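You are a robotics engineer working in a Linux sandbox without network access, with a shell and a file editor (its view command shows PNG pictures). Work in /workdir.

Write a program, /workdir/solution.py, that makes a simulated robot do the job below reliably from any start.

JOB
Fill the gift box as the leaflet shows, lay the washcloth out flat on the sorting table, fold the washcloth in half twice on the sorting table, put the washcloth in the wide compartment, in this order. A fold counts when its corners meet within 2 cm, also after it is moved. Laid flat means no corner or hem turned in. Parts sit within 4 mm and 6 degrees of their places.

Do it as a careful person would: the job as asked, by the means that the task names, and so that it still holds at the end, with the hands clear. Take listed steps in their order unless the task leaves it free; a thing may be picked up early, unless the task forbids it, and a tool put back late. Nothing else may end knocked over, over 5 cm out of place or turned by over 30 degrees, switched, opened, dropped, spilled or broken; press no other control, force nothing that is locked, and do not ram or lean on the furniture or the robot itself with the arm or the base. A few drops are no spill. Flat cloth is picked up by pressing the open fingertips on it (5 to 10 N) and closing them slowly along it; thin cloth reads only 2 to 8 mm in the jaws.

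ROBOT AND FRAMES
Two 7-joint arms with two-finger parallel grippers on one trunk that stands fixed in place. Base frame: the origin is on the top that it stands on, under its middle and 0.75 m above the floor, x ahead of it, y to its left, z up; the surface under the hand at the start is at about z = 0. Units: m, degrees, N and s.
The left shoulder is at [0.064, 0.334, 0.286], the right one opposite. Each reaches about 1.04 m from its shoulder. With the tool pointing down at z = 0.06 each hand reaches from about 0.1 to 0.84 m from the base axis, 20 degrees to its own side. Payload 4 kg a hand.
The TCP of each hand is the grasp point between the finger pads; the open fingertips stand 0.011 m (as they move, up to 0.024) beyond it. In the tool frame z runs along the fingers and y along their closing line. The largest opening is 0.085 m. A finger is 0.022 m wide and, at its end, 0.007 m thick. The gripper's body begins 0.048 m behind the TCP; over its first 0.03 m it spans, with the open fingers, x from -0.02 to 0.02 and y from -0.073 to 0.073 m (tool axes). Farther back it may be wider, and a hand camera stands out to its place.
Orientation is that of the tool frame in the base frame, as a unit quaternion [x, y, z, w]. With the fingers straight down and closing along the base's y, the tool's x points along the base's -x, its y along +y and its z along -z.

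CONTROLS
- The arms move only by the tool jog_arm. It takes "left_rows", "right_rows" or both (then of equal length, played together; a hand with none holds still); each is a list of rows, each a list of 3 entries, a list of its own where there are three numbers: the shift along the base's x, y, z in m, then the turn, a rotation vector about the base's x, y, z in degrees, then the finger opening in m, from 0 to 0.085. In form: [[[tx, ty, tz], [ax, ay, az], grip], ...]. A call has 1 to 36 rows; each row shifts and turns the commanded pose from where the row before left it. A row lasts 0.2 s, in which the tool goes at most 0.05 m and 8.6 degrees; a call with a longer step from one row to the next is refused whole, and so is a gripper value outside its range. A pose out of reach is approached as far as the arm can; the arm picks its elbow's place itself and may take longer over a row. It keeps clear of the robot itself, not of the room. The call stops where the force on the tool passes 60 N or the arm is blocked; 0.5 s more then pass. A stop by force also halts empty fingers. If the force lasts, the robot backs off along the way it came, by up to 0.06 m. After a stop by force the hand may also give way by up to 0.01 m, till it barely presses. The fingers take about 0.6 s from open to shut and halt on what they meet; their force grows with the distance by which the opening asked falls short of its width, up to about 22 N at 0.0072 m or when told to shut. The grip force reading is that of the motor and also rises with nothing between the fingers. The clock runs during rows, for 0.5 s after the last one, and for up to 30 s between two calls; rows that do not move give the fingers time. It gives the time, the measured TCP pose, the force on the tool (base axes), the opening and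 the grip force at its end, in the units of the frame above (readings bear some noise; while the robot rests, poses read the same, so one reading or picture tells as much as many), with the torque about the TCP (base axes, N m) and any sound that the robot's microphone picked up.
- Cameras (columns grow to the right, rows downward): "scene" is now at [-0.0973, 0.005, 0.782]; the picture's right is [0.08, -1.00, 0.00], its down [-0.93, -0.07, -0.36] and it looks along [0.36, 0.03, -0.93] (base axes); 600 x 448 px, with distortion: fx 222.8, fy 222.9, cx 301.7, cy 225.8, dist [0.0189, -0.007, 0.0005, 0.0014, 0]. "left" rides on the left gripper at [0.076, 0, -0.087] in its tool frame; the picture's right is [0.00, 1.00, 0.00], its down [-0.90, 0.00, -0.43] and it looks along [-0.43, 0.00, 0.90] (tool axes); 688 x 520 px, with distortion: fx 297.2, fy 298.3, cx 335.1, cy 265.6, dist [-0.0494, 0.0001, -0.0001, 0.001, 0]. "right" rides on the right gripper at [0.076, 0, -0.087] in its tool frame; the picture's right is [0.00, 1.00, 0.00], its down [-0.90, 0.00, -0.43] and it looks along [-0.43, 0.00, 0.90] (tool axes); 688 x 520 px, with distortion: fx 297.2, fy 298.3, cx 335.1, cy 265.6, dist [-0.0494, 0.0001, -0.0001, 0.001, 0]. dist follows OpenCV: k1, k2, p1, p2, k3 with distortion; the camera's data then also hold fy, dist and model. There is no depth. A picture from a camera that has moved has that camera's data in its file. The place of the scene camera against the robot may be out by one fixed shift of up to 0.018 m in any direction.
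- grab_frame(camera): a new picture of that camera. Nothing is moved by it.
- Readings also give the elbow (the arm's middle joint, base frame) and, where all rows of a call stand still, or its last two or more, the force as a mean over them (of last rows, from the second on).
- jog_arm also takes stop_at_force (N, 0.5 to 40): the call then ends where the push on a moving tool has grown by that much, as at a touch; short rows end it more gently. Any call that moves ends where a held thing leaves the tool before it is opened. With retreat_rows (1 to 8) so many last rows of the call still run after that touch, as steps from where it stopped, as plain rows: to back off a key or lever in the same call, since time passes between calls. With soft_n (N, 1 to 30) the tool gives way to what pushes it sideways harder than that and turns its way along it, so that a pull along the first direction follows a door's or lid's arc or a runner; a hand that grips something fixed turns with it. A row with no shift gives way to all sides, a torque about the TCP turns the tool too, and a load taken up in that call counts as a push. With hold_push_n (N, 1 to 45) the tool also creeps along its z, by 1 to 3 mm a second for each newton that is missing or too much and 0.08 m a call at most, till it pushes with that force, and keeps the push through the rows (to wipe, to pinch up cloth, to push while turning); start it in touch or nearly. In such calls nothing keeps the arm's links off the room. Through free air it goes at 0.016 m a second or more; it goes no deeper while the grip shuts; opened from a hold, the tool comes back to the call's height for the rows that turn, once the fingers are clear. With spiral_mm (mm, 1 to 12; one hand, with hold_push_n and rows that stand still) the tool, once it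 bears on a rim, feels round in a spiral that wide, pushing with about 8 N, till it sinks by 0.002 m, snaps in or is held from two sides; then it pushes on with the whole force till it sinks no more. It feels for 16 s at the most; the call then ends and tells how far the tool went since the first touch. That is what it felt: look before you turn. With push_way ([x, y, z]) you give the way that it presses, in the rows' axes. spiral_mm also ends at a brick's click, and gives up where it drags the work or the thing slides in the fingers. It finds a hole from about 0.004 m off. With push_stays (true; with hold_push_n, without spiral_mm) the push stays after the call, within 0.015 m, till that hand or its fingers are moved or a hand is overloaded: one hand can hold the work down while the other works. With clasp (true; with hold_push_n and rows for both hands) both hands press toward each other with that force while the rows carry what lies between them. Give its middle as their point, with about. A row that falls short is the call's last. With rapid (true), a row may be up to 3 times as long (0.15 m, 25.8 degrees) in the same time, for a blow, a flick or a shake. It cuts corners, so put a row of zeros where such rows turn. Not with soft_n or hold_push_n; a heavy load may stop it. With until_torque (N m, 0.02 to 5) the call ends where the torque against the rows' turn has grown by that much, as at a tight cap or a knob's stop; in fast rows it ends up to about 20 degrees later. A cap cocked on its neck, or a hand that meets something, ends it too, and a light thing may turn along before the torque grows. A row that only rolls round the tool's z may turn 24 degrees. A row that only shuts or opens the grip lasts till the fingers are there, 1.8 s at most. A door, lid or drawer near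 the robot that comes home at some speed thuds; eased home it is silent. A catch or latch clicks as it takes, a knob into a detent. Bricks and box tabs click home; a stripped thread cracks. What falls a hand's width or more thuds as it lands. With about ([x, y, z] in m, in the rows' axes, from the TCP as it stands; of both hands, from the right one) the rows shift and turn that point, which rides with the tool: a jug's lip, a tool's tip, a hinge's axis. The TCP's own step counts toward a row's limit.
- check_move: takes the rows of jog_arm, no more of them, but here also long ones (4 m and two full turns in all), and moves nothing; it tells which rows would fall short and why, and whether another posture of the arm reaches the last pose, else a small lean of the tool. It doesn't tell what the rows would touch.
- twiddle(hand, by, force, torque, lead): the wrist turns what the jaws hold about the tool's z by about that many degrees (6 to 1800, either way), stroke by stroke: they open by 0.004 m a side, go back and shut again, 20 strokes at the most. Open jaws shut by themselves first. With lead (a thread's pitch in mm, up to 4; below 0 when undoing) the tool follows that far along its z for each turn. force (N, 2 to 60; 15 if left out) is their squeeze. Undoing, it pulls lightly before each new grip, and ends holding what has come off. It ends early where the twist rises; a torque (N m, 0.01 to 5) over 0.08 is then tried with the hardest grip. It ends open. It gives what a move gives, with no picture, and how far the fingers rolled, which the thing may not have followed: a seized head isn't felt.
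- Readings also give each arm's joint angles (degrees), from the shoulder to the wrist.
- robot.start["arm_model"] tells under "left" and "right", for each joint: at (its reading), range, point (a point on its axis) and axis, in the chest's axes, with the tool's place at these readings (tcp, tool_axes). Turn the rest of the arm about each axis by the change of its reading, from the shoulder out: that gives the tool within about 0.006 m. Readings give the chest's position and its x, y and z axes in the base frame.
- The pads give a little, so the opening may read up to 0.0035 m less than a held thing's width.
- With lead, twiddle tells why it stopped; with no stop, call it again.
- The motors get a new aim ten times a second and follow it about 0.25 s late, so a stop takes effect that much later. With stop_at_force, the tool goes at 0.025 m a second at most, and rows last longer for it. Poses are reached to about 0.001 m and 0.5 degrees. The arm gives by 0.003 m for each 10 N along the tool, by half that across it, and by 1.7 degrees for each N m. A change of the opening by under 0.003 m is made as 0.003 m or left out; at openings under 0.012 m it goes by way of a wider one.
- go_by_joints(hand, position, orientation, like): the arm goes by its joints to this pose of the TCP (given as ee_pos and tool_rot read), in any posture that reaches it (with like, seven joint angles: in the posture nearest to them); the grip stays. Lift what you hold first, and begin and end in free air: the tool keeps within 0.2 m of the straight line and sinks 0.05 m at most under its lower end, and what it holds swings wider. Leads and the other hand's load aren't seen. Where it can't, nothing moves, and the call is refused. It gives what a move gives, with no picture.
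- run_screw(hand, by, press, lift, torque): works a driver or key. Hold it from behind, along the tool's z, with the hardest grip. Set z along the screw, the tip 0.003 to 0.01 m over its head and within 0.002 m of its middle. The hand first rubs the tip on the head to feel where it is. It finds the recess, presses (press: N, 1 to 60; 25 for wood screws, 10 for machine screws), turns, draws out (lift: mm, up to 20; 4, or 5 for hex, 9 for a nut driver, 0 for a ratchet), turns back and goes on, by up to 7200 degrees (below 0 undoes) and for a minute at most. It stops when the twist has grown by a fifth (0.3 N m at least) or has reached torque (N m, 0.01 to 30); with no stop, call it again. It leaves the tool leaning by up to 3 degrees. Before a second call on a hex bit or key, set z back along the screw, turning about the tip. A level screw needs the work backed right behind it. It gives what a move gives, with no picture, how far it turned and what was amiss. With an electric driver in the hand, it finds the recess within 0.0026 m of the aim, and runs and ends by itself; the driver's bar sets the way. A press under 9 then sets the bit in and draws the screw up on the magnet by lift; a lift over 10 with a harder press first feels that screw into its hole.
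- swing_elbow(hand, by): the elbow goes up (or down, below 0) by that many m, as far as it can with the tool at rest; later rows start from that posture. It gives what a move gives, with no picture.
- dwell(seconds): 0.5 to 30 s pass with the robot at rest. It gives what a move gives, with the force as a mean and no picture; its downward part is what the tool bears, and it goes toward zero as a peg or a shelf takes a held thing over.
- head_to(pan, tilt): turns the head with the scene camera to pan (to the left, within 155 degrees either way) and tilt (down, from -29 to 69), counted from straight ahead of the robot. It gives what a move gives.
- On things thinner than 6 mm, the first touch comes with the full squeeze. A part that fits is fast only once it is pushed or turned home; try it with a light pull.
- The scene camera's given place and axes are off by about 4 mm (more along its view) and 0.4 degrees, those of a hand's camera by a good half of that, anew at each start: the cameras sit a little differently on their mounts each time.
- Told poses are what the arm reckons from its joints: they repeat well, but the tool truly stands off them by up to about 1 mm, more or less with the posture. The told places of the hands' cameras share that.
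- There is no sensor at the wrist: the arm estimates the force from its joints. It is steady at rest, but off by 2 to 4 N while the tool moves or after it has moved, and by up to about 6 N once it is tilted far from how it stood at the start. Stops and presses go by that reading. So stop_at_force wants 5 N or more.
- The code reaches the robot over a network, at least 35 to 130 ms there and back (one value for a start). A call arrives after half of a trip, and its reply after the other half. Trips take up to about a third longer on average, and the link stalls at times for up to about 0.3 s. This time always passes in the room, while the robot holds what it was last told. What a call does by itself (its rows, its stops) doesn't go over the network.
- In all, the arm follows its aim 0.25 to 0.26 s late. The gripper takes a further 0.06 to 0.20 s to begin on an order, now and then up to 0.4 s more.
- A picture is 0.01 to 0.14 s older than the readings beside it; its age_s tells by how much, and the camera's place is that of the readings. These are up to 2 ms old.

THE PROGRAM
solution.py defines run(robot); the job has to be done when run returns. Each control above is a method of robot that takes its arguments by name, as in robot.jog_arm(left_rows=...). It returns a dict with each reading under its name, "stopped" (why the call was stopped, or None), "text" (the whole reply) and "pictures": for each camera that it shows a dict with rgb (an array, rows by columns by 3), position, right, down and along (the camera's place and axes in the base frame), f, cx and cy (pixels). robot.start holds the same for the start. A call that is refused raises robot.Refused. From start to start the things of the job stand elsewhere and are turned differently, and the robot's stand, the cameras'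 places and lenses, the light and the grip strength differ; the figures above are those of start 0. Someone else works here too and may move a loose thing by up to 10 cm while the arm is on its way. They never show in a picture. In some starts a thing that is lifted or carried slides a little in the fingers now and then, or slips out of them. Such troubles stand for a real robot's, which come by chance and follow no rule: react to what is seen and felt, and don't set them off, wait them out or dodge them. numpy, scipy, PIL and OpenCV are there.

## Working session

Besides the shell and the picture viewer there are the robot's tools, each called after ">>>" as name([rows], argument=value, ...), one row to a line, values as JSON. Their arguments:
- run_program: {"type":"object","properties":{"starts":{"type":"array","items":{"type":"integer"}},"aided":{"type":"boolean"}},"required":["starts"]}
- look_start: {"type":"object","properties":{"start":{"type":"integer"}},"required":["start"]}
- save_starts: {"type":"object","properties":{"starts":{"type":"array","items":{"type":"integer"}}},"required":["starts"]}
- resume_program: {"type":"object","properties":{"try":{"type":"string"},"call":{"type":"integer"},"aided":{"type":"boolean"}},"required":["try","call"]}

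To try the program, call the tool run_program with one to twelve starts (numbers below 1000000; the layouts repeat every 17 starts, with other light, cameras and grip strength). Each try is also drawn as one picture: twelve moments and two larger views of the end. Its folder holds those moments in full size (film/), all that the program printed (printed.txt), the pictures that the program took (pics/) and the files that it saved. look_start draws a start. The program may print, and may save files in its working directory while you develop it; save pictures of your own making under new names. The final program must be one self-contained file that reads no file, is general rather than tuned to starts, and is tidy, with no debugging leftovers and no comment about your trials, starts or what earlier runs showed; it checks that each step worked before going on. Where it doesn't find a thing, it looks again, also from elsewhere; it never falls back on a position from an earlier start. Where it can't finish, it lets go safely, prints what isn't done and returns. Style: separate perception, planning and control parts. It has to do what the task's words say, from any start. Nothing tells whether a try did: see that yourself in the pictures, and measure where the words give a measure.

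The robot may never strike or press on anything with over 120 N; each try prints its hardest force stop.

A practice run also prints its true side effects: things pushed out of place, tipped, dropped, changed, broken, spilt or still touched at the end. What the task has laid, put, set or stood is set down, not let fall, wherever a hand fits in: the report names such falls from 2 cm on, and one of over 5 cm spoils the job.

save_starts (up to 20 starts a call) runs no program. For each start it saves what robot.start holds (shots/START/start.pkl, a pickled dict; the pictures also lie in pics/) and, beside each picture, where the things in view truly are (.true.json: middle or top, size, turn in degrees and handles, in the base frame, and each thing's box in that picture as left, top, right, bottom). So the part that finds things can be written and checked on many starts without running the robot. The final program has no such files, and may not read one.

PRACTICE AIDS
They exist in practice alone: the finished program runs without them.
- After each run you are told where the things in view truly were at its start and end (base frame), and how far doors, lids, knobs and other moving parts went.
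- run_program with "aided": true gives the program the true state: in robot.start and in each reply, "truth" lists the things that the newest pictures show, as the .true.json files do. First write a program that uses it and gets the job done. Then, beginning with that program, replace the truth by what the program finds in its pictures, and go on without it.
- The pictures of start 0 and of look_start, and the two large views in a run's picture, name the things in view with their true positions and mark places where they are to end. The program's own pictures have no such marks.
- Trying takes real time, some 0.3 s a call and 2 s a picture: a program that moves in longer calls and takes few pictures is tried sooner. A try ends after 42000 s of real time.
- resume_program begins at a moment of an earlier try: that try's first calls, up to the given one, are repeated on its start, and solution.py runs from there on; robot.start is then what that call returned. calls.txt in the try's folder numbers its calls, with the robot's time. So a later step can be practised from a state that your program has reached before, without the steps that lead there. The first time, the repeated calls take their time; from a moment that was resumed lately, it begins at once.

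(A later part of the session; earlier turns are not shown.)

>>> run_program(starts=[164,165,166,167,168,169,170,171,172,173,174,175], aided=true)

```text
start 164: the program ran to its end; ended at 423 s after 239 calls; force stops 0; side effects: none; picture: runs/118_start164/film.png
truly, at the start (base frame, m): long strip middle [0.566, -0.481, 0.028], turned -45.0 degrees; short strip middle [0.495, -0.551, 0.028], turned -45.0 degrees; short strip middle [0.531, -0.516, 0.028], turned -45.0 degrees; pink jar middle [0.453, -0.597, 0.04], turned -7.0 degrees; yellow jar middle [0.453, -0.704, 0.04], turned -57.0 degrees; green jar middle [0.4, -0.544, 0.04], turned -32.0 degrees; purple jar middle [0.347, -0.598, 0.04], turned -107.0 degrees; orange jar middle [0.525, -0.655, 0.04], turned -140.0 degrees; blue jar middle [0.4, -0.651, 0.04], turned -82.0 degrees; washcloth middle [0.112, -0.118, 0.021], its own corners [[0.148, -0.15, 0.003], [0.105, -0.043, 0.007], [0.041, -0.136, 0.032], [0.122, -0.224, 0.003]], 28% lying open; sorting table top [0.362, -0.189, 0.0], turned -45.0 degrees; wide compartment top [0.365, -0.381, 0.01], turned -45.0 degrees; gift leaflet middle [0.394, -0.023, 0.133], turned -41.0 degrees; gift box middle [0.328, -0.419, 0.031], turned -45.0 degrees; gift board middle [0.407, -0.498, 0.01], turned -45.0 degrees
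truly, at the end (base frame, m): long strip middle [0.266, -0.481, 0.03], turned -45.0 degrees; short strip middle [0.286, -0.502, 0.03], turned -135.0 degrees; short strip middle [0.245, -0.461, 0.03], turned -135.0 degrees; pink jar middle [0.245, -0.421, 0.043], turned -7.0 degrees; yellow jar middle [0.285, -0.463, 0.044], turned -57.0 degrees; green jar middle [0.325, -0.503, 0.044], turned -33.0 degrees; purple jar middle [0.207, -0.459, 0.043], turned -109.0 degrees; orange jar middle [0.247, -0.5, 0.043], turned -146.0 degrees; blue jar middle [0.452, -0.568, 0.029], turned 170.0 degrees; washcloth middle [0.112, -0.118, 0.021], its own corners [[0.148, -0.15, 0.003], [0.105, -0.043, 0.007], [0.041, -0.136, 0.032], [0.122, -0.224, 0.003]], 28% lying open; sorting table top [0.362, -0.189, 0.0], turned -45.0 degrees; wide compartment top [0.366, -0.382, 0.01], turned -45.0 degrees; gift board middle [0.407, -0.498, 0.01], turned -45.0 degrees; gift box middle [0.328, -0.419, 0.031], turned -45.0 degrees; teal t-shirt middle [0.607, -0.788, 0.037], its own corners (two of the hem, then the upper outer ends) [[0.662, -0.845, 0.002], [0.603, -0.801, 0.001], [0.638, -0.688, 0.001], [0.586, -0.885, 0.001]], the middle of its top edge [0.557, -0.72, 0.005], 19% lying open; gift leaflet middle [0.394, -0.023, 0.133], turned -41.0 degrees

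start 165: the program ran to its end; ended at 539 s after 314 calls; force stops 0; side effects: none; picture: runs/118_start165/film.png
truly, at the start (base frame, m): long strip middle [0.566, -0.481, 0.028], turned -45.0 degrees; short strip middle [0.495, -0.552, 0.028], turned -45.0 degrees; short strip middle [0.53, -0.516, 0.028], turned -45.0 degrees; pink jar middle [0.453, -0.598, 0.04], turned -7.0 degrees; yellow jar middle [0.443, -0.74, 0.04], turned 160.0 degrees; green jar middle [0.4, -0.544, 0.04], turned -32.0 degrees; purple jar middle [0.346, -0.598, 0.04], turned -107.0 degrees; orange jar middle [0.506, -0.651, 0.04], turned 18.0 degrees; blue jar middle [0.4, -0.651, 0.04], turned -82.0 degrees; washcloth middle [0.127, -0.142, 0.024], its own corners [[0.15, -0.178, 0.003], [0.137, -0.063, 0.009], [0.148, -0.159, 0.062], [0.085, -0.244, 0.003]], 25% lying open; sorting table top [0.362, -0.189, 0.0], turned -45.0 degrees; wide compartment top [0.365, -0.381, 0.01], turned -45.0 degrees; gift leaflet middle [0.398, -0.046, 0.133], turned -53.0 degrees; gift board middle [0.407, -0.499, 0.01], turned -45.0 degrees; gift box middle [0.327, -0.419, 0.031], turned -45.0 degrees
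truly, at the end (base frame, m): long strip middle [0.264, -0.482, 0.03], turned -45.0 degrees; short strip middle [0.284, -0.503, 0.03], turned -135.0 degrees; short strip middle [0.244, -0.462, 0.03], turned -135.0 degrees; pink jar middle [0.242, -0.421, 0.043], turned -7.0 degrees; yellow jar middle [0.284, -0.463, 0.043], turned 159.0 degrees; green jar middle [0.325, -0.505, 0.043], turned -33.0 degrees; purple jar middle [0.206, -0.461, 0.043], turned -108.0 degrees; washcloth middle [0.36, -0.355, 0.022], its own corners [[0.36, -0.271, 0.028], [0.364, -0.267, 0.023], [0.366, -0.271, 0.017], [0.355, -0.276, 0.012]], 25% lying open; sorting table top [0.362, -0.189, 0.0], turned -45.0 degrees; wide compartment top [0.365, -0.383, 0.01], turned -45.0 degrees; gift box middle [0.327, -0.421, 0.031], turned -45.0 degrees; gift board middle [0.406, -0.499, 0.01], turned -45.0 degrees; gift leaflet middle [0.412, -0.036, 0.133], turned -52.0 degrees
truly, parts that move: right drawer of the table slides from 0 (shut) to 310 (open) mm: 0 at the start, 0 to 0 on the way, 0 at the end

start 166: the program ran to its end; ended at 567 s after 317 calls; force stops 0; side effects: none; picture: runs/118_start166/film.png
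truly, at the start (base frame, m): long strip middle [0.566, -0.481, 0.028], turned -45.0 degrees; short strip middle [0.495, -0.552, 0.028], turned -45.0 degrees; short strip middle [0.53, -0.516, 0.028], turned -45.0 degrees; pink jar middle [0.453, -0.598, 0.04], turned -7.0 degrees; yellow jar middle [0.463, -0.733, 0.04], turned 175.0 degrees; green jar middle [0.4, -0.544, 0.04], turned -32.0 degrees; purple jar middle [0.346, -0.598, 0.04], turned -107.0 degrees; orange jar middle [0.506, -0.651, 0.04], turned 18.0 degrees; blue jar middle [0.4, -0.651, 0.04], turned -82.0 degrees; washcloth middle [0.051, -0.156, 0.02], its own corners [[0.089, -0.192, 0.003], [0.041, -0.083, 0.004], [-0.072, -0.096, 0.009], [0.063, -0.267, 0.003]], 34% lying open; sorting table top [0.362, -0.189, 0.0], turned -45.0 degrees; wide compartment top [0.365, -0.381, 0.01], turned -45.0 degrees; gift leaflet middle [0.384, -0.025, 0.133], turned -39.0 degrees; gift board middle [0.407, -0.499, 0.01], turned -45.0 degrees; gift box middle [0.327, -0.419, 0.031], turned -45.0 degrees; teal t-shirt middle [0.606, -0.788, 0.037], its own corners (two of the hem, then the upper outer ends) [[0.662, -0.845, 0.002], [0.602, -0.801, 0.001], [0.638, -0.688, 0.001], [0.586, -0.885, 0.001]], the middle of its top edge [0.556, -0.72, 0.005], 19% lying open
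truly, at the end (base frame, m): long strip middle [0.265, -0.482, 0.03], turned -45.0 degrees; short strip middle [0.244, -0.462, 0.03], turned -135.0 degrees; short strip middle [0.285, -0.503, 0.03], turned -136.0 degrees; pink jar middle [0.243, -0.423, 0.043], turned -8.0 degrees; yellow jar middle [0.282, -0.462, 0.043], turned 172.0 degrees; green jar middle [0.324, -0.505, 0.043], turned -33.0 degrees; purple jar middle [0.206, -0.461, 0.043], turned -108.0 degrees; orange jar middle [0.245, -0.501, 0.043], turned 17.0 degrees; blue jar middle [0.287, -0.544, 0.043], turned -82.0 degrees; washcloth middle [0.359, -0.357, 0.023], its own corners [[0.362, -0.277, 0.036], [0.371, -0.279, 0.013], [0.367, -0.267, 0.013], [0.364, -0.267, 0.021]], 25% lying open; sorting table top [0.362, -0.189, 0.0], turned -45.0 degrees; wide compartment top [0.365, -0.383, 0.01], turned -45.0 degrees; gift box middle [0.327, -0.421, 0.031], turned -45.0 degrees; gift board middle [0.406, -0.499, 0.01], turned -45.0 degrees; gift leaflet middle [0.395, -0.014, 0.133], turned -40.0 degrees

start 167: the program ran to its end; ended at 817 s after 438 calls; force stops 0; side effects: none; picture: runs/118_start167/film.png
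truly, at the start (base frame, m): long strip middle [0.566, -0.481, 0.028], turned -45.0 degrees; short strip middle [0.495, -0.551, 0.028], turned -45.0 degrees; short strip middle [0.531, -0.516, 0.028], turned -45.0 degrees; pink jar middle [0.443, -0.591, 0.04], turned -44.0 degrees; yellow jar middle [0.465, -0.754, 0.037], turned -105.0 degrees; green jar middle [0.388, -0.539, 0.04], turned 53.0 degrees; purple jar middle [0.347, -0.598, 0.04], turned -107.0 degrees; orange jar middle [0.507, -0.65, 0.04], turned 18.0 degrees; blue jar middle [0.4, -0.651, 0.04], turned -82.0 degrees; washcloth middle [0.119, -0.148, 0.022], its own corners [[0.148, -0.187, 0.003], [0.133, -0.07, 0.007], [0.044, -0.151, 0.035], [0.115, -0.256, 0.003]], 30% lying open; sorting table top [0.362, -0.189, 0.0], turned -45.0 degrees; wide compartment top [0.365, -0.381, 0.01], turned -45.0 degrees; gift leaflet middle [0.446, -0.11, 0.133], turned -56.0 degrees; gift board middle [0.407, -0.498, 0.01], turned -45.0 degrees; gift box middle [0.328, -0.419, 0.031], turned -45.0 degrees; teal t-shirt middle [0.607, -0.788, 0.037], its own corners (two of the hem, then the upper outer ends) [[0.662, -0.845, 0.002], [0.603, -0.801, 0.001], [0.638, -0.688, 0.001], [0.586, -0.885, 0.001]], the middle of its top edge [0.557, -0.72, 0.005], 19% lying open
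truly, at the end (base frame, m): long strip middle [0.266, -0.481, 0.03], turned -45.0 degrees; short strip middle [0.286, -0.502, 0.03], turned -135.0 degrees; short strip middle [0.246, -0.461, 0.03], turned -135.0 degrees; pink jar middle [0.245, -0.423, 0.043], turned -45.0 degrees; yellow jar middle [0.286, -0.46, 0.043], turned -103.0 degrees; green jar middle [0.325, -0.504, 0.043], turned 52.0 degrees; purple jar middle [0.207, -0.459, 0.043], turned -108.0 degrees; orange jar middle [0.247, -0.499, 0.043], turned 17.0 degrees; blue jar middle [0.288, -0.543, 0.043], turned -80.0 degrees; washcloth middle [0.359, -0.358, 0.023], its own corners [[0.36, -0.272, 0.013], [0.359, -0.272, 0.019], [0.362, -0.269, 0.025], [0.356, -0.278, 0.036]], 26% lying open; sorting table top [0.362, -0.189, 0.0], turned -45.0 degrees; wide compartment top [0.366, -0.383, 0.01], turned -45.0 degrees; gift box middle [0.328, -0.42, 0.031], turned -45.0 degrees; gift board middle [0.406, -0.499, 0.01], turned -45.0 degrees; gift leaflet middle [0.457, -0.103, 0.133], turned -56.0 degrees

start 168: the program ran to its end; ended at 839 s after 483 calls; force stops 0; side effects: none; picture: runs/118_start168/film.png
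truly, at the start (base frame, m): long strip middle [0.566, -0.481, 0.028], turned -45.0 degrees; short strip middle [0.495, -0.552, 0.028], turned -45.0 degrees; short strip middle [0.53, -0.516, 0.028], turned -45.0 degrees; pink jar middle [0.453, -0.598, 0.04], turned -7.0 degrees; yellow jar middle [0.467, -0.726, 0.04], turned 151.0 degrees; green jar middle [0.4, -0.544, 0.04], turned -32.0 degrees; purple jar middle [0.346, -0.598, 0.04], turned -107.0 degrees; orange jar middle [0.506, -0.651, 0.04], turned 18.0 degrees; blue jar middle [0.4, -0.651, 0.04], turned -82.0 degrees; washcloth middle [0.074, -0.16, 0.022], its own corners [[0.108, -0.196, 0.003], [0.073, -0.082, 0.006], [0.002, -0.173, 0.032], [0.076, -0.266, 0.003]], 29% lying open; sorting table top [0.362, -0.189, 0.0], turned -45.0 degrees; wide compartment top [0.365, -0.381, 0.01], turned -45.0 degrees; gift leaflet middle [0.462, -0.073, 0.133], turned -45.0 degrees; gift board middle [0.407, -0.499, 0.01], turned -45.0 degrees; gift box middle [0.327, -0.419, 0.031], turned -45.0 degrees; teal t-shirt middle [0.606, -0.788, 0.037], its own corners (two of the hem, then the upper outer ends) [[0.662, -0.845, 0.002], [0.602, -0.801, 0.001], [0.638, -0.688, 0.001], [0.586, -0.885, 0.001]], the middle of its top edge [0.556, -0.72, 0.005], 19% lying open
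truly, at the end (base frame, m): long strip middle [0.266, -0.481, 0.03], turned -45.0 degrees; short strip middle [0.245, -0.46, 0.03], turned -133.0 degrees; short strip middle [0.287, -0.502, 0.03], turned -135.0 degrees; pink jar middle [0.244, -0.422, 0.043], turned -8.0 degrees; yellow jar middle [0.284, -0.463, 0.043], turned 57.0 degrees; green jar middle [0.325, -0.503, 0.043], turned -34.0 degrees; purple jar middle [0.207, -0.459, 0.043], turned -108.0 degrees; washcloth middle [0.363, -0.356, 0.023], its own corners [[0.368, -0.271, 0.037], [0.362, -0.274, 0.013], [0.377, -0.274, 0.016], [0.365, -0.266, 0.022]], 26% lying open; sorting table top [0.362, -0.189, 0.0], turned -45.0 degrees; wide compartment top [0.366, -0.382, 0.01], turned -45.0 degrees; gift box middle [0.328, -0.419, 0.031], turned -45.0 degrees; gift board middle [0.406, -0.499, 0.01], turned -45.0 degrees; gift leaflet middle [0.462, -0.073, 0.133], turned -45.0 degrees

start 169: the program ran to its end; ended at 528 s after 301 calls; force stops 0; side effects: none; picture: runs/118_start169/film.png
truly, at the start (base frame, m): long strip middle [0.566, -0.481, 0.028], turned -45.0 degrees; short strip middle [0.495, -0.551, 0.028], turned -45.0 degrees; short strip middle [0.531, -0.516, 0.028], turned -45.0 degrees; pink jar middle [0.453, -0.597, 0.04], turned -7.0 degrees; yellow jar middle [0.442, -0.737, 0.04], turned -15.0 degrees; green jar middle [0.4, -0.544, 0.04], turned -32.0 degrees; purple jar middle [0.333, -0.623, 0.04], turned -76.0 degrees; orange jar middle [0.54, -0.656, 0.04], turned 41.0 degrees; blue jar middle [0.386, -0.677, 0.04], turned 130.0 degrees; washcloth middle [0.128, -0.146, 0.021], its own corners [[0.155, -0.189, 0.003], [0.143, -0.074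, 0.003], [0.061, -0.136, 0.031], [0.096, -0.255, 0.003]], 29% lying open; sorting table top [0.362, -0.189, 0.0], turned -45.0 degrees; wide compartment top [0.365, -0.381, 0.01], turned -45.0 degrees; gift leaflet middle [0.407, -0.04, 0.133], turned -58.0 degrees; gift box middle [0.328, -0.419, 0.031], turned -45.0 degrees; gift board middle [0.407, -0.498, 0.01], turned -45.0 degrees
truly, at the end (base frame, m): long strip middle [0.267, -0.481, 0.03], turned -45.0 degrees; short strip middle [0.247, -0.461, 0.03], turned -135.0 degrees; short strip middle [0.288, -0.502, 0.03], turned -135.0 degrees; pink jar middle [0.245, -0.423, 0.043], turned -8.0 degrees; yellow jar middle [0.286, -0.463, 0.043], turned -15.0 degrees; green jar middle [0.326, -0.503, 0.043], turned -33.0 degrees; purple jar middle [0.207, -0.46, 0.043], turned -77.0 degrees; orange jar middle [0.248, -0.499, 0.043], turned 39.0 degrees; washcloth middle [0.361, -0.356, 0.023], its own corners [[0.372, -0.272, 0.019], [0.357, -0.274, 0.013], [0.359, -0.274, 0.041], [0.364, -0.267, 0.022]], 26% lying open; sorting table top [0.362, -0.189, 0.0], turned -45.0 degrees; wide compartment top [0.367, -0.382, 0.01], turned -45.0 degrees; gift box middle [0.329, -0.419, 0.031], turned -45.0 degrees; gift board middle [0.407, -0.498, 0.01], turned -45.0 degrees; gift leaflet middle [0.416, -0.035, 0.133], turned -58.0 degrees
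truly, parts that move: right drawer of the table slides from 0 (shut) to 310 (open) mm: 0 at the start, 0 to 0 on the way, 0 at the end

start 170: the program ran to its end; ended at 223 s after 141 calls; force stops 0; side effects: none; picture: runs/118_start170/film.png
truly, at the start (base frame, m): long strip middle [0.566, -0.481, 0.028], turned -45.0 degrees; short strip middle [0.495, -0.552, 0.028], turned -45.0 degrees; short strip middle [0.53, -0.516, 0.028], turned -45.0 degrees; pink jar middle [0.453, -0.598, 0.04], turned -7.0 degrees; yellow jar middle [0.417, -0.744, 0.037], turned 25.0 degrees; green jar middle [0.4, -0.544, 0.04], turned -32.0 degrees; purple jar middle [0.346, -0.598, 0.04], turned -107.0 degrees; orange jar middle [0.539, -0.68, 0.037], turned 95.0 degrees; blue jar middle [0.4, -0.651, 0.04], turned -82.0 degrees; washcloth middle [0.089, -0.157, 0.021], its own corners [[0.121, -0.195, 0.003], [0.082, -0.085, 0.005], [0.023, -0.172, 0.03], [0.092, -0.267, 0.003]], 28% lying open; sorting table top [0.362, -0.189, 0.0], turned -45.0 degrees; wide compartment top [0.365, -0.381, 0.01], turned -45.0 degrees; gift leaflet middle [0.389, -0.051, 0.133], turned -35.0 degrees; gift box middle [0.327, -0.419, 0.031], turned -45.0 degrees; gift board middle [0.407, -0.499, 0.01], turned -45.0 degrees
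truly, at the end (base frame, m): long strip middle [0.252, -0.468, 0.039], turned -50.0 degrees; short strip middle [0.491, -0.563, 0.034], turned -51.0 degrees; short strip middle [0.528, -0.514, 0.028], turned -45.0 degrees; pink jar middle [0.453, -0.598, 0.04], turned -7.0 degrees; yellow jar middle [0.416, -0.744, 0.037], turned 25.0 degrees; green jar middle [0.4, -0.545, 0.04], turned -32.0 degrees; purple jar middle [0.346, -0.598, 0.04], turned -107.0 degrees; orange jar middle [0.539, -0.681, 0.037], turned 95.0 degrees; blue jar middle [0.399, -0.651, 0.04], turned -82.0 degrees; washcloth middle [0.089, -0.157, 0.021], its own corners [[0.121, -0.195, 0.003], [0.082, -0.085, 0.005], [0.023, -0.172, 0.03], [0.092, -0.267, 0.003]], 28% lying open; sorting table top [0.362, -0.189, 0.0], turned -45.0 degrees; wide compartment top [0.357, -0.376, 0.016], turned -50.0 degrees; gift board middle [0.406, -0.499, 0.01], turned -45.0 degrees; gift box middle [0.318, -0.411, 0.038], turned -50.0 degrees; teal t-shirt middle [0.606, -0.788, 0.037], its own corners (two of the hem, then the upper outer ends) [[0.662, -0.845, 0.002], [0.602, -0.801, 0.001], [0.638, -0.688, 0.001], [0.586, -0.885, 0.001]], the middle of its top edge [0.556, -0.72, 0.005], 19% lying open; gift leaflet middle [0.389, -0.051, 0.133], turned -35.0 degrees

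start 171: the program ran to its end; ended at 847 s after 458 calls; force stops 0; side effects: none; picture: runs/118_start171/film.png
truly, at the start (base frame, m): long strip middle [0.566, -0.481, 0.028], turned -45.0 degrees; short strip middle [0.495, -0.551, 0.028], turned -45.0 degrees; short strip middle [0.531, -0.516, 0.028], turned -45.0 degrees; pink jar middle [0.453, -0.597, 0.04], turned -7.0 degrees; yellow jar middle [0.435, -0.718, 0.04], turned 44.0 degrees; green jar middle [0.4, -0.544, 0.04], turned -32.0 degrees; purple jar middle [0.347, -0.598, 0.04], turned -107.0 degrees; orange jar middle [0.539, -0.65, 0.04], turned -29.0 degrees; blue jar middle [0.4, -0.651, 0.04], turned -82.0 degrees; washcloth middle [0.146, -0.147, 0.02], its own corners [[0.178, -0.186, 0.003], [0.157, -0.073, 0.005], [0.041, -0.063, 0.007], [0.15, -0.263, 0.003]], 34% lying open; sorting table top [0.362, -0.189, 0.0], turned -45.0 degrees; wide compartment top [0.365, -0.381, 0.01], turned -45.0 degrees; gift leaflet middle [0.466, -0.08, 0.133], turned -48.0 degrees; gift box middle [0.328, -0.419, 0.031], turned -45.0 degrees; gift board middle [0.407, -0.498, 0.01], turned -45.0 degrees; teal t-shirt middle [0.607, -0.788, 0.037], its own corners (two of the hem, then the upper outer ends) [[0.662, -0.845, 0.002], [0.603, -0.801, 0.001], [0.638, -0.688, 0.001], [0.586, -0.885, 0.001]], the middle of its top edge [0.557, -0.72, 0.005], 19% lying open
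truly, at the end (base frame, m): long strip middle [0.267, -0.479, 0.03], turned -45.0 degrees; short strip middle [0.247, -0.459, 0.03], turned -135.0 degrees; short strip middle [0.288, -0.499, 0.03], turned -134.0 degrees; pink jar middle [0.246, -0.42, 0.043], turned -8.0 degrees; yellow jar middle [0.286, -0.46, 0.043], turned 44.0 degrees; green jar middle [0.327, -0.501, 0.043], turned -33.0 degrees; purple jar middle [0.208, -0.457, 0.043], turned -108.0 degrees; washcloth middle [0.361, -0.354, 0.022], its own corners [[0.361, -0.269, 0.013], [0.36, -0.273, 0.039], [0.365, -0.264, 0.025], [0.368, -0.264, 0.019]], 26% lying open; sorting table top [0.362, -0.189, 0.0], turned -45.0 degrees; wide compartment top [0.367, -0.38, 0.01], turned -45.0 degrees; gift box middle [0.329, -0.418, 0.031], turned -45.0 degrees; gift board middle [0.407, -0.498, 0.01], turned -45.0 degrees; gift leaflet middle [0.466, -0.08, 0.133], turned -48.0 degrees

start 172: the program ran to its end; ended at 552 s after 314 calls; force stops 0; side effects: none; picture: runs/118_start172/film.png
truly, at the start (base frame, m): long strip middle [0.53, -0.516, 0.028], turned -45.0 degrees; short strip middle [0.46, -0.587, 0.028], turned -45.0 degrees; short strip middle [0.495, -0.552, 0.028], turned -45.0 degrees; pink jar middle [0.418, -0.633, 0.04], turned -7.0 degrees; yellow jar middle [0.42, -0.769, 0.04], turned -88.0 degrees; green jar middle [0.365, -0.58, 0.04], turned -32.0 degrees; purple jar middle [0.311, -0.634, 0.04], turned -107.0 degrees; orange jar middle [0.475, -0.717, 0.04], turned 19.0 degrees; blue jar middle [0.364, -0.687, 0.04], turned -82.0 degrees; washcloth middle [0.06, -0.143, 0.022], its own corners [[0.095, -0.177, 0.003], [0.057, -0.065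, 0.007], [0.008, -0.168, 0.035], [0.061, -0.25, 0.003]], 28% lying open; sorting table top [0.327, -0.225, 0.0], turned -45.0 degrees; wide compartment top [0.33, -0.417, 0.01], turned -45.0 degrees; gift leaflet middle [0.392, -0.066, 0.133], turned -60.0 degrees; gift box middle [0.292, -0.455, 0.031], turned -45.0 degrees; gift board middle [0.371, -0.534, 0.01], turned -45.0 degrees
truly, at the end (base frame, m): long strip middle [0.23, -0.517, 0.03], turned -45.0 degrees; short strip middle [0.21, -0.496, 0.03], turned -135.0 degrees; short strip middle [0.251, -0.537, 0.03], turned -135.0 degrees; pink jar middle [0.208, -0.458, 0.043], turned -7.0 degrees; yellow jar middle [0.249, -0.497, 0.043], turned -89.0 degrees; green jar middle [0.29, -0.54, 0.043], turned -48.0 degrees; washcloth middle [0.323, -0.393, 0.023], its own corners [[0.335, -0.31, 0.016], [0.319, -0.312, 0.013], [0.326, -0.305, 0.031], [0.329, -0.303, 0.014]], 26% lying open; sorting table top [0.327, -0.225, 0.0], turned -45.0 degrees; wide compartment top [0.33, -0.418, 0.01], turned -45.0 degrees; gift box middle [0.292, -0.455, 0.031], turned -45.0 degrees; gift board middle [0.371, -0.534, 0.01], turned -45.0 degrees; gift leaflet middle [0.421, -0.046, 0.133], turned -58.0 degrees

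start 173: the program ran to its end; ended at 746 s after 396 calls; force stops 0; side effects: none; picture: runs/118_start173/film.png
truly, at the start (base frame, m): long strip middle [0.495, -0.481, 0.028], turned -45.0 degrees; short strip middle [0.424, -0.552, 0.028], turned -45.0 degrees; short strip middle [0.46, -0.516, 0.028], turned -45.0 degrees; pink jar middle [0.383, -0.598, 0.04], turned -7.0 degrees; yellow jar middle [0.367, -0.757, 0.038], turned -60.0 degrees; green jar middle [0.33, -0.544, 0.04], turned -32.0 degrees; purple jar middle [0.276, -0.598, 0.04], turned -107.0 degrees; orange jar middle [0.436, -0.651, 0.04], turned 18.0 degrees; blue jar middle [0.329, -0.651, 0.04], turned -82.0 degrees; washcloth middle [-0.035, -0.178, 0.021], its own corners [[0.001, -0.212, 0.003], [-0.044, -0.108, 0.005], [-0.097, -0.195, 0.03], [-0.029, -0.287, 0.003]], 28% lying open; sorting table top [0.292, -0.189, 0.0], turned -45.0 degrees; wide compartment top [0.295, -0.381, 0.01], turned -45.0 degrees; gift leaflet middle [0.433, -0.083, 0.133], turned -54.0 degrees; gift board middle [0.336, -0.499, 0.01], turned -45.0 degrees; gift box middle [0.257, -0.419, 0.031], turned -45.0 degrees
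truly, at the end (base frame, m): short strip middle [0.176, -0.46, 0.03], turned 44.0 degrees; short strip middle [0.217, -0.501, 0.03], turned -135.0 degrees; pink jar middle [0.174, -0.422, 0.043], turned -8.0 degrees; yellow jar middle [0.212, -0.462, 0.043], turned -61.0 degrees; green jar middle [0.255, -0.5, 0.043], turned -48.0 degrees; washcloth middle [0.291, -0.354, 0.023], its own corners [[0.292, -0.268, 0.033], [0.287, -0.273, 0.013], [0.302, -0.269, 0.015], [0.294, -0.266, 0.017]], 26% lying open; sorting table top [0.292, -0.189, 0.0], turned -45.0 degrees; wide compartment top [0.296, -0.381, 0.01], turned -45.0 degrees; gift box middle [0.258, -0.419, 0.031], turned -45.0 degrees; gift board middle [0.336, -0.498, 0.01], turned -45.0 degrees; gift leaflet middle [0.442, -0.077, 0.133], turned -54.0 degrees
truly, parts that move: right drawer of the table slides from 0 (shut) to 310 (open) mm: 0 at the start, 0 to 0 on the way, 0 at the end

start 174: the program ran to its end; ended at 554 s after 307 calls; force stops 0; side effects: none; picture: runs/118_start174/film.png
truly, at the start (base frame, m): long strip middle [0.495, -0.481, 0.028], turned -45.0 degrees; short strip middle [0.424, -0.551, 0.028], turned -45.0 degrees; short strip middle [0.46, -0.516, 0.028], turned -45.0 degrees; pink jar middle [0.383, -0.597, 0.04], turned -7.0 degrees; yellow jar middle [0.382, -0.704, 0.04], turned -57.0 degrees; green jar middle [0.33, -0.544, 0.04], turned -32.0 degrees; purple jar middle [0.255, -0.609, 0.04], turned -39.0 degrees; orange jar middle [0.436, -0.65, 0.04], turned 18.0 degrees; blue jar middle [0.329, -0.651, 0.04], turned -82.0 degrees; washcloth middle [0.009, -0.158, 0.021], its own corners [[0.045, -0.189, 0.003], [-0.006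, -0.085, 0.007], [-0.056, -0.184, 0.033], [0.035, -0.26, 0.003]], 28% lying open; sorting table top [0.292, -0.189, 0.0], turned -45.0 degrees; wide compartment top [0.295, -0.381, 0.01], turned -45.0 degrees; gift leaflet middle [0.394, -0.052, 0.133], turned -59.0 degrees; gift board middle [0.336, -0.498, 0.01], turned -45.0 degrees; gift box middle [0.257, -0.419, 0.031], turned -45.0 degrees
truly, at the end (base frame, m): long strip middle [0.196, -0.48, 0.03], turned -45.0 degrees; short strip middle [0.177, -0.459, 0.03], turned 45.0 degrees; short strip middle [0.217, -0.5, 0.03], turned -135.0 degrees; pink jar middle [0.176, -0.42, 0.043], turned -8.0 degrees; yellow jar middle [0.217, -0.461, 0.043], turned -58.0 degrees; green jar middle [0.256, -0.501, 0.043], turned -48.0 degrees; blue jar middle [0.219, -0.54, 0.043], turned -83.0 degrees; washcloth middle [0.294, -0.353, 0.023], its own corners [[0.313, -0.278, 0.019], [0.294, -0.266, 0.018], [0.288, -0.272, 0.029], [0.297, -0.268, 0.014]], 26% lying open; sorting table top [0.292, -0.189, 0.0], turned -45.0 degrees; wide compartment top [0.297, -0.381, 0.01], turned -45.0 degrees; gift box middle [0.259, -0.418, 0.031], turned -45.0 degrees; gift board middle [0.336, -0.498, 0.01], turned -45.0 degrees; gift leaflet middle [0.415, -0.036, 0.133], turned -57.0 degrees

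start 175: the program ran to its end; ended at 916 s after 470 calls; force stops 0; side effects: none; picture: runs/118_start175/film.png
truly, at the start (base frame, m): long strip middle [0.566, -0.481, 0.028], turned -45.0 degrees; short strip middle [0.495, -0.551, 0.028], turned -45.0 degrees; short strip middle [0.531, -0.516, 0.028], turned -45.0 degrees; pink jar middle [0.453, -0.597, 0.04], turned -7.0 degrees; yellow jar middle [0.438, -0.725, 0.04], turned 116.0 degrees; green jar middle [0.4, -0.544, 0.04], turned -32.0 degrees; purple jar middle [0.347, -0.598, 0.04], turned -107.0 degrees; orange jar middle [0.507, -0.65, 0.04], turned 18.0 degrees; blue jar middle [0.4, -0.651, 0.04], turned -82.0 degrees; washcloth middle [0.15, -0.116, 0.02], its own corners [[0.182, -0.159, 0.003], [0.171, -0.043, 0.003], [0.082, -0.111, 0.027], [0.125, -0.224, 0.003]], 32% lying open; sorting table top [0.362, -0.189, 0.0], turned -45.0 degrees; wide compartment top [0.365, -0.381, 0.01], turned -45.0 degrees; gift leaflet middle [0.398, -0.02, 0.133], turned -28.0 degrees; gift board middle [0.407, -0.498, 0.01], turned -45.0 degrees; gift box middle [0.328, -0.419, 0.031], turned -45.0 degrees; teal t-shirt middle [0.607, -0.788, 0.037], its own corners (two of the hem, then the upper outer ends) [[0.662, -0.845, 0.002], [0.603, -0.801, 0.001], [0.638, -0.688, 0.001], [0.586, -0.885, 0.001]], the middle of its top edge [0.557, -0.72, 0.005], 19% lying open
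truly, at the end (base frame, m): long strip middle [0.267, -0.48, 0.03], turned -45.0 degrees; short strip middle [0.246, -0.46, 0.03], turned -135.0 degrees; short strip middle [0.287, -0.501, 0.03], turned -135.0 degrees; pink jar middle [0.247, -0.421, 0.043], turned -8.0 degrees; yellow jar middle [0.287, -0.463, 0.043], turned 115.0 degrees; green jar middle [0.326, -0.502, 0.043], turned -28.0 degrees; purple jar middle [0.208, -0.458, 0.043], turned -108.0 degrees; orange jar middle [0.249, -0.499, 0.043], turned 15.0 degrees; blue jar middle [0.289, -0.54, 0.043], turned -82.0 degrees; washcloth middle [0.362, -0.356, 0.022], its own corners [[0.368, -0.264, 0.022], [0.38, -0.275, 0.018], [0.38, -0.276, 0.013], [0.356, -0.275, 0.029]], 27% lying open; sorting table top [0.362, -0.189, 0.0], turned -45.0 degrees; wide compartment top [0.367, -0.381, 0.01], turned -45.0 degrees; gift box middle [0.329, -0.419, 0.031], turned -45.0 degrees; gift board middle [0.407, -0.498, 0.01], turned -45.0 degrees; gift leaflet middle [0.41, -0.007, 0.133], turned -31.0 degrees
```

```bash
cd /workdir; echo 164; grep -n "" runs/118_start164/log.txt | sed -n '/blue jar t/,$p' | cut -c1-170 | head -20; echo; echo 170; cut -c1-200 runs/118_start170/log.txt | head -60
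```

```text
164
98:[45] blue jar t 284.9
99:[46]   lid ('[-0.4, -0.2, 3.9] y0.0 t0/1.8@82', 28)
100:[47]   lid ('[-1.0, -1.1, 1.9] y0.0 t0/3.2@-133', 53)
101:[47]   grasp blue jar Grasp(along=0.0, depth=0.016, lean=0, width=0.037, wide=0.0544) yaws -0 -0 room 0.0120 0.0057
102:[48]   gripped 0.0376 [-0.4  0.9  2.1]
103:[48]    jog right t 306.7 [0.656, -0.179, 0.168] goal [0.586, -0.179, 0.167] yaw 0/-0 F [0.1 0.  0. ] op 0.0 stopped in row 5 (right hand): the held thing left the to
104:[48] The blue jar needs another try: stopped in row 5 (right hand): the held thing left the tool; the commanded pose is now the measured one
105:[49]    truth [([0.721, -0.082, 0.029], 215.0, 90)]
106:[51]   lid None
107:[53]   lid ('[4.4, -11.9, 21.9] y0.0 t90/31.7@137', 24)
108:[54]   lid None
109:[56]   lid None
110:[58]   lid ('[2.3, -8.8, 18.5] y0.0 t90/38.4@135', 23)
111:[59]   lid ('[-1.8, -0.5, -1.9] y0.0 t90/93.3@128', 37)
112:[59] The blue jar needs another try: no room to take the blue jar
113:[60]    truth [([0.721, -0.082, 0.029], 215.0, 90)]
114:[62]   lid None
115:[64]   lid ('[6.3, -12.1, 20.4] y0.0 t90/16.5@144', 20)
116:[65]   lid ('[-0.2, -0.4, 0.7] y0.0 t90/91.5@124', 40)
117:[65] The blue jar needs another try: no room to take the blue jar

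170
[5] box [0.528, -0.065, 0.0] -45.089922192473765 1.0 [ 1.02276775e-03 -1.33535889e-03  5.25535449e-05  1.65472204e-03
  6.81690437e-03  1.93685357e-04]
[8] long strip t 37.0
[9]   rough [0.3, -0.2, 0.0] y0.1 t0/0.0@45 28
[10]   fine [0.2, 0.3, 0.0] y0.2 t0/0.0@45 28
[10]   grasp long strip Grasp(along=0.0, depth=0.024, lean=0, width=0.003, wide=0.013600000000000001) yaws 135 135 room 0.0120 0.0163
[10]   gripped 0.0026 [0.4 0.8 1.4]
[11]   box (array([ 0. , -0.1,  0. ]), '0.02', 65)
[11]   above [-0.7, 0.2, 0.1] y0.1 t0/0.2@103 op 0.0026
[11]    trim [ 0.1 -0.6  0.4] -0.04 -> [ 0.1 -0.6  0.4] -0.15
[11]   seat -0.0000 0 0 [1.6 0.3 1.3] False
[11]    end off [-0.3 -0.3 -0. ] 0.15
[12]   box (array([-0.3, -0.2,  0. ]), '0.12', 78)
[12]   placed [-1.0, 0.3, -0.0] y-0.1 t0/0.0@45 True (np.int64(18), np.float32(0.104004644))
[12] short strip t 69.0
[13]   rough [0.2, -0.7, 0.0] y0.5 t0/0.0@45 20
[14]   fine [-0.3, -0.2, 0.0] y0.3 t0/0.0@45 20
[14]   grasp short strip Grasp(along=0.026, depth=0.015232678788814622, lean=-4, width=0.003, wide=0.013600000000000001) yaws 135 45 room 0.0120 0.0130
[14]   gripped 0.0026 [ 0.   0.7 -0.1]
[14]    jog right t 84.5 [0.712, -0.04, 0.136] goal [0.713, -0.04, 0.142] yaw 134/135 F [0.4 0.6 0.7] op 0.0 stopped in row 4 (right hand): the held thing left the tool; the commanded pose is now the 
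[14] The short strip needs another try: stopped in row 4 (right hand): the held thing left the tool; the commanded pose is now the measured one
[15]    truth [([0.738, -0.04, 0.028], 0.0, 0), ([0.74, 0.01, 0.028], 0.0, 0)]
[16]   rough [0.0, -0.3, 0.0] y0.0 t0/0.0@45 20
[17]   fine [-0.1, 0.5, 0.0] y0.3 t0/0.0@45 20
[17]   grasp short strip Grasp(along=0.026, depth=0.015232678788814622, lean=-4, width=0.003, wide=0.013600000000000001) yaws 135 45 room 0.0084 0.0130
[17]   gripped 0.0026 [0.  0.4 1.8]
[18]   box (array([ 0.1, -0.3,  0. ]), '-0.06', 54)
[18]   above [-0.7, 0.2, -2.9] y-0.2 t4/0.3@-129 op 0.0026
[18]    trim [-0.4  0.3  0.1] 0.18 -> [ 0.3 -0.4 -0.2] -0.18
[18]   seat 0.0232 0 0 [ 0.1  0.6 -0.4] True
[18]   seat 0.0221 0 0 [-0.1  0.5  0.7] True
[18]   seat 0.0239 0 0.001 [-0.4 -0.2  0.4] True
[18]   seat 0.0220 0 -0.001 [-0.2  0.6  0.3] True
[18]   seat 0.0217 0.001 0 [-0.4  0.4 -0.2] True
[18]   seat 0.0209 -0.001 0 [0.5 1.3 2.3] True
[18]   seat 0.0195 0 0.002 [-0.1  0.1 -1. ] True
[18]   seat 0.0172 0 -0.002 [-0.6  0.9  0. ] True
[19]   handed back 0.004799909532416838 [-0.6, -0.2, -2.9] y0.3 t3/0.2@213 op 0.0026
[19] The short strip needs another try: it does not go in
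[20]    truth [([0.738, -0.04, 0.028], 0.0, 0), ([0.74, 0.01, 0.028], 0.0, 0)]
[21]   rough [-0.7, -0.0, 0.0] y0.2 t0/0.0@45 20
[22]   fine [-0.3, 1.0, 0.0] y0.1 t0/0.0@45 20
[22]   grasp short strip Grasp(along=0.026, depth=0.015232678788814622, lean=-4, width=0.003, wide=0.013600000000000001) yaws 135 45 room 0.0079 0.0130
[22]   gripped 0.0026 [0.2 0.2 0.7]
[23]   box None
[24]   above [0.1, 0.2, -0.3] y-0.3 t4/3.8@-92 op 0.0026
[25]   caught True [-0.7, -0.0, 0.3] y-0.3 t5/4.7@-96 op 0.0026
[26]   handed back 0.01189987795996586 [-0.8, 0.0, 0.1] y-0.1 t0/0.0@211 op 0.0026
[26] The short strip needs another try: it catches on the rim
[27]    truth [([0.745, -0.051, 0.034], -6.0, 9), ([0.74, 0.01, 0.028], 0.0, 0)]
[28]   rough [-0.5, 0.1, 0.0] y0.0 t0/0.0@45 20
[29]   fine [-0.5, 0.4, 0.0] y0.1 t0/0.0@45 20
[29]   grasp short strip Grasp(along=0.026, depth=0.015232678788814622, lean=-4, width=0.003, wide=0.013600000000000001) yaws 135 39 room 0.0120 0.0130
[29]   gripped 0.0026 [0.7 0.6 1.6]
[30]   box None
[31]   above [-0.2, -0.4, -0.9] y-0.3 t4/3.7@-93 op 0.0026
[32]   caught True [-0.6, -0.7, 0.2] y-0.4 t4/4.3@-97 op 0.0026
[33]   handed back 0.001099996683933499 [-0.0, 0.3, 0.0] y-0.2 t1/0.4@45 op 0.0026
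[33] The short strip needs another try: it catches on the rim
[34]    truth [([0.745, -0.051, 0.034], -6.0, 9), ([0.738, 0.01, 0.028], 0.0, 0)]
```

```bash
cd /workdir; for s in 164 165 166 167 168 169 171 172 173 174 175; do echo "== $s"; grep -h "another try\|Folding starts\|INBOX\|FOLD rect" runs/118_start$s/log.txt | cut -c1-200; grep -h "survey t" runs/118_start$s/log.txt | awk '{printf "%s%s ", $6, ($8=="True"?"*":"")}'; echo; done | grep -v "is not in sight"
```

```text
== 164
[48] The blue jar needs another try: stopped in row 5 (right hand): the held thing left the tool; the commanded pose is now the measured one
[59] The blue jar needs another try: no room to take the blue jar
[65] The blue jar needs another try: no room to take the blue jar
[77] The blue jar needs another try: no room to take the blue jar

== 165
[71]   FOLD rect [0.2769 0.1341] area 0.0354 gap3d 0.016 xy 0.016 top 0.025 W [-9, 0, 13] E [-15, -5, 16]
[74]   FOLD rect [0.1411 0.1327] area 0.0180 gap3d 0.018 xy 0.015 top 0.038 [[0, 0, 3], [-9, -1, 8], [-14, -4, 14], [-7, 1, 20]]
[77]   INBOX gap3d 0.019 xy 0.013 top 0.049 [[0, 0, 13], [11, 7, 18], [6, 11, 25], [5, 4, 31]] [-0.058, 0.115, 0.022] [-0.052  0.116] [0.138 0.145] area 0.0187
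[78]   INBOX gap3d 0.017 xy 0.013 top 0.048 [[0, 0, 12], [4, 11, 17], [0, 13, 23], [0, 7, 28]] [-0.082, 0.13, 0.02] [-0.081  0.134] [0.14  0.147] area 0.0187
0.26 1.02* 
== 166
[70]   FOLD rect [0.2785 0.1362] area 0.0358 gap3d 0.025 xy 0.020 top 0.023 W [-5, -15, 13] E [-14, -14, 19]
[73]   FOLD rect [0.1364 0.1366] area 0.0177 gap3d 0.024 xy 0.021 top 0.037 [[0, 0, 3], [-4, -15, 3], [0, -21, 14], [6, -8, 24]]
[76]   INBOX gap3d 0.024 xy 0.022 top 0.047 [[0, 0, 13], [-14, 9, 13], [-20, 9, 23], [-8, -3, 33]] [-0.058, 0.122, 0.02] [-0.062  0.125] [0.14  0.143] area 0.0187
[77]   INBOX gap3d 0.026 xy 0.015 top 0.045 [[0, 0, 13], [-12, 6, 13], [-14, 4, 21], [-8, -5, 36]] [-0.078, 0.132, 0.021] [-0.081  0.135] [0.138 0.143] area 0.0181
0.35 1.00* 
== 167
[91]   FOLD rect [0.2781 0.1346] area 0.0359 gap3d 0.014 xy 0.013 top 0.026 W [-3, -5, 15] E [-12, -4, 10]
[94]   FOLD rect [0.1418 0.133 ] area 0.0179 gap3d 0.023 xy 0.012 top 0.044 [[0, 0, 3], [-4, -4, 13], [-9, -7, 21], [3, -4, 25]]
[97]   INBOX gap3d 0.023 xy 0.020 top 0.048 [[0, 0, 13], [-4, 3, 22], [-7, 9, 29], [3, -8, 34]] [-0.065, 0.115, 0.024] [-0.066  0.121] [0.139 0.147] area 0.0190
[98]   INBOX gap3d 0.024 xy 0.011 top 0.046 [[0, 0, 13], [-1, 0, 19], [-1, 4, 25], [1, -7, 36]] [-0.083, 0.127, 0.023] [-0.082  0.135] [0.138 0.147] area 0.0186
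0.30 0.41 0.65 0.51 1.02* 
== 168
[34] The yellow jar needs another try: it does not stand in its place
[101]   FOLD rect [0.278  0.1364] area 0.0364 gap3d 0.026 xy 0.023 top 0.021 W [-9, -1, 7] E [-18, -14, 15]
[104]   FOLD rect [0.1406 0.1382] area 0.0182 gap3d 0.023 xy 0.013 top 0.034 [[0, 0, 3], [-10, -1, 6], [-9, -10, 15], [-6, 3, 25]]
[107]   INBOX gap3d 0.023 xy 0.016 top 0.044 [[0, 0, 13], [9, 13, 15], [-7, 11, 19], [5, 7, 34]] [-0.059, 0.114, 0.02] [-0.064  0.116] [0.144 0.143] area 0.0192
[108]   INBOX gap3d 0.025 xy 0.015 top 0.044 [[0, 0, 13], [10, 11, 16], [-4, 8, 22], [2, 7, 37]] [-0.078, 0.133, 0.022] [-0.081  0.136] [0.143 0.142] area 0.0187
0.30 0.99 0.98 0.96 1.01* 
== 169
[68]   FOLD rect [0.2774 0.1352] area 0.0354 gap3d 0.022 xy 0.018 top 0.019 W [-5, 3, 13] E [-16, -9, 15]
[71]   FOLD rect [0.1416 0.1353] area 0.0180 gap3d 0.025 xy 0.016 top 0.037 [[0, 0, 3], [-5, 3, 7], [-14, -8, 11], [-4, 0, 28]]
[74]   INBOX gap3d 0.025 xy 0.017 top 0.048 [[0, 0, 14], [15, 8, 18], [-2, 8, 23], [6, -1, 38]] [-0.061, 0.119, 0.023] [-0.061  0.122] [0.136 0.144] area 0.0183
[75]   INBOX gap3d 0.028 xy 0.015 top 0.047 [[0, 0, 13], [9, 12, 19], [0, 10, 22], [2, 1, 41]] [-0.08, 0.129, 0.024] [-0.081  0.134] [0.137 0.145] area 0.0182
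0.29 1.00* 
== 171
[93]   FOLD rect [0.2783 0.1379] area 0.0366 gap3d 0.021 xy 0.019 top 0.020 W [-4, 0, 20] E [-15, -11, 14]
[96]   FOLD rect [0.137  0.1357] area 0.0178 gap3d 0.022 xy 0.012 top 0.033 [[0, 0, 3], [-6, -3, 7], [-3, -10, 17], [4, 0, 25]]
[99]   INBOX gap3d 0.024 xy 0.017 top 0.041 [[0, 0, 13], [3, 9, 16], [-4, 8, 25], [7, -5, 35]] [-0.061, 0.122, 0.022] [-0.063  0.126] [0.139 0.144] area 0.0188
[100]   INBOX gap3d 0.026 xy 0.012 top 0.042 [[0, 0, 13], [2, 9, 19], [0, 6, 25], [3, -3, 39]] [-0.081, 0.13, 0.024] [-0.084  0.136] [0.138 0.144] area 0.0185
0.36 0.25 0.46 0.89 0.91 0.93 1.03* 
== 172
[69]   FOLD rect [0.277  0.1374] area 0.0359 gap3d 0.028 xy 0.019 top 0.023 W [-7, 15, 13] E [-19, -2, 23]
[70]   FOLD rect [0.2772 0.137 ] area 0.0360 gap3d 0.028 xy 0.020 top 0.023 W [-8, 15, 13] E [-20, -1, 23]
[73]   FOLD rect [0.1432 0.1341] area 0.0179 gap3d 0.026 xy 0.017 top 0.039 [[0, 0, 3], [-8, 15, 8], [-13, 4, 4], [-4, 7, 28]]
[76]   INBOX gap3d 0.025 xy 0.017 top 0.050 [[0, 0, 13], [14, 10, 18], [0, 13, 14], [3, 6, 37]] [-0.055, 0.12, 0.02] [-0.056  0.126] [0.145 0.146] area 0.0190
[77]   INBOX gap3d 0.021 xy 0.016 top 0.047 [[0, 0, 13], [10, 13, 16], [1, 13, 14], [0, 10, 31]] [-0.081, 0.129, 0.018] [-0.082  0.133] [0.145 0.145] area 0.0188
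0.29 1.02* 1.02* 
== 173
[83]   FOLD rect [0.2762 0.1361] area 0.0357 gap3d 0.026 xy 0.017 top 0.023 W [-7, -3, 8] E [-16, -5, 23]
[84]   FOLD rect [0.2769 0.1365] area 0.0358 gap3d 0.027 xy 0.018 top 0.023 W [-6, -2, 8] E [-17, -5, 23]
[87]   FOLD rect [0.1418 0.134 ] area 0.0178 gap3d 0.021 xy 0.013 top 0.033 [[0, 0, 3], [-6, -2, 7], [-12, -5, 10], [-3, 2, 24]]
[90]   INBOX gap3d 0.025 xy 0.021 top 0.049 [[0, 0, 13], [17, 13, 16], [7, 10, 16], [11, 4, 35]] [-0.057, 0.119, 0.02] [-0.054  0.123] [0.14  0.144] area 0.0185
[91]   INBOX gap3d 0.021 xy 0.015 top 0.046 [[0, 0, 13], [8, 13, 15], [0, 10, 17], [0, 7, 33]] [-0.082, 0.13, 0.02] [-0.08   0.132] [0.142 0.14 ] area 0.0182
0.29 0.37 0.92 1.03* 
== 174
[69]   FOLD rect [0.2794 0.1356] area 0.0360 gap3d 0.023 xy 0.017 top 0.024 W [-7, 12, 16] E [-17, 0, 24]
[72]   FOLD rect [0.1362 0.1372] area 0.0177 gap3d 0.025 xy 0.023 top 0.040 [[0, 0, 3], [-7, 11, 11], [3, -4, 7], [11, -3, 21]]
[75]   INBOX gap3d 0.032 xy 0.030 top 0.051 [[0, 0, 14], [15, 9, 21], [-7, 0, 15], [-8, -11, 29]] [-0.056, 0.119, 0.02] [-0.058  0.123] [0.142 0.146] area 0.0187
[76]   INBOX gap3d 0.028 xy 0.026 top 0.049 [[0, 0, 14], [18, 4, 19], [-4, -1, 18], [-4, -10, 29]] [-0.076, 0.131, 0.02] [-0.082  0.134] [0.14  0.149] area 0.0184
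0.29 1.03* 
== 175
[34] The green jar needs another try: it is not in the fingers
[100]   FOLD rect [0.2748 0.1341] area 0.0353 gap3d 0.012 xy 0.010 top 0.015 W [-5, 2, 12] E [-10, -1, 11]
[103]   FOLD rect [0.1368 0.1408] area 0.0182 gap3d 0.024 xy 0.022 top 0.035 [[0, 0, 3], [-4, 1, 8], [3, -12, 13], [14, -11, 19]]
[106]   INBOX gap3d 0.036 xy 0.032 top 0.044 [[0, 0, 13], [-3, 2, 18], [-21, 2, 22], [-27, -18, 28]] [-0.053, 0.127, 0.02] [-0.061  0.13 ] [0.153 0.145] area 0.0197
[107]   INBOX gap3d 0.029 xy 0.025 top 0.041 [[0, 0, 13], [-1, 0, 18], [-17, 0, 22], [-18, -17, 29]] [-0.073, 0.133, 0.02] [-0.082  0.135] [0.15  0.142] area 0.0191
0.32 0.74 0.42 0.53 0.65 1.03* 
```

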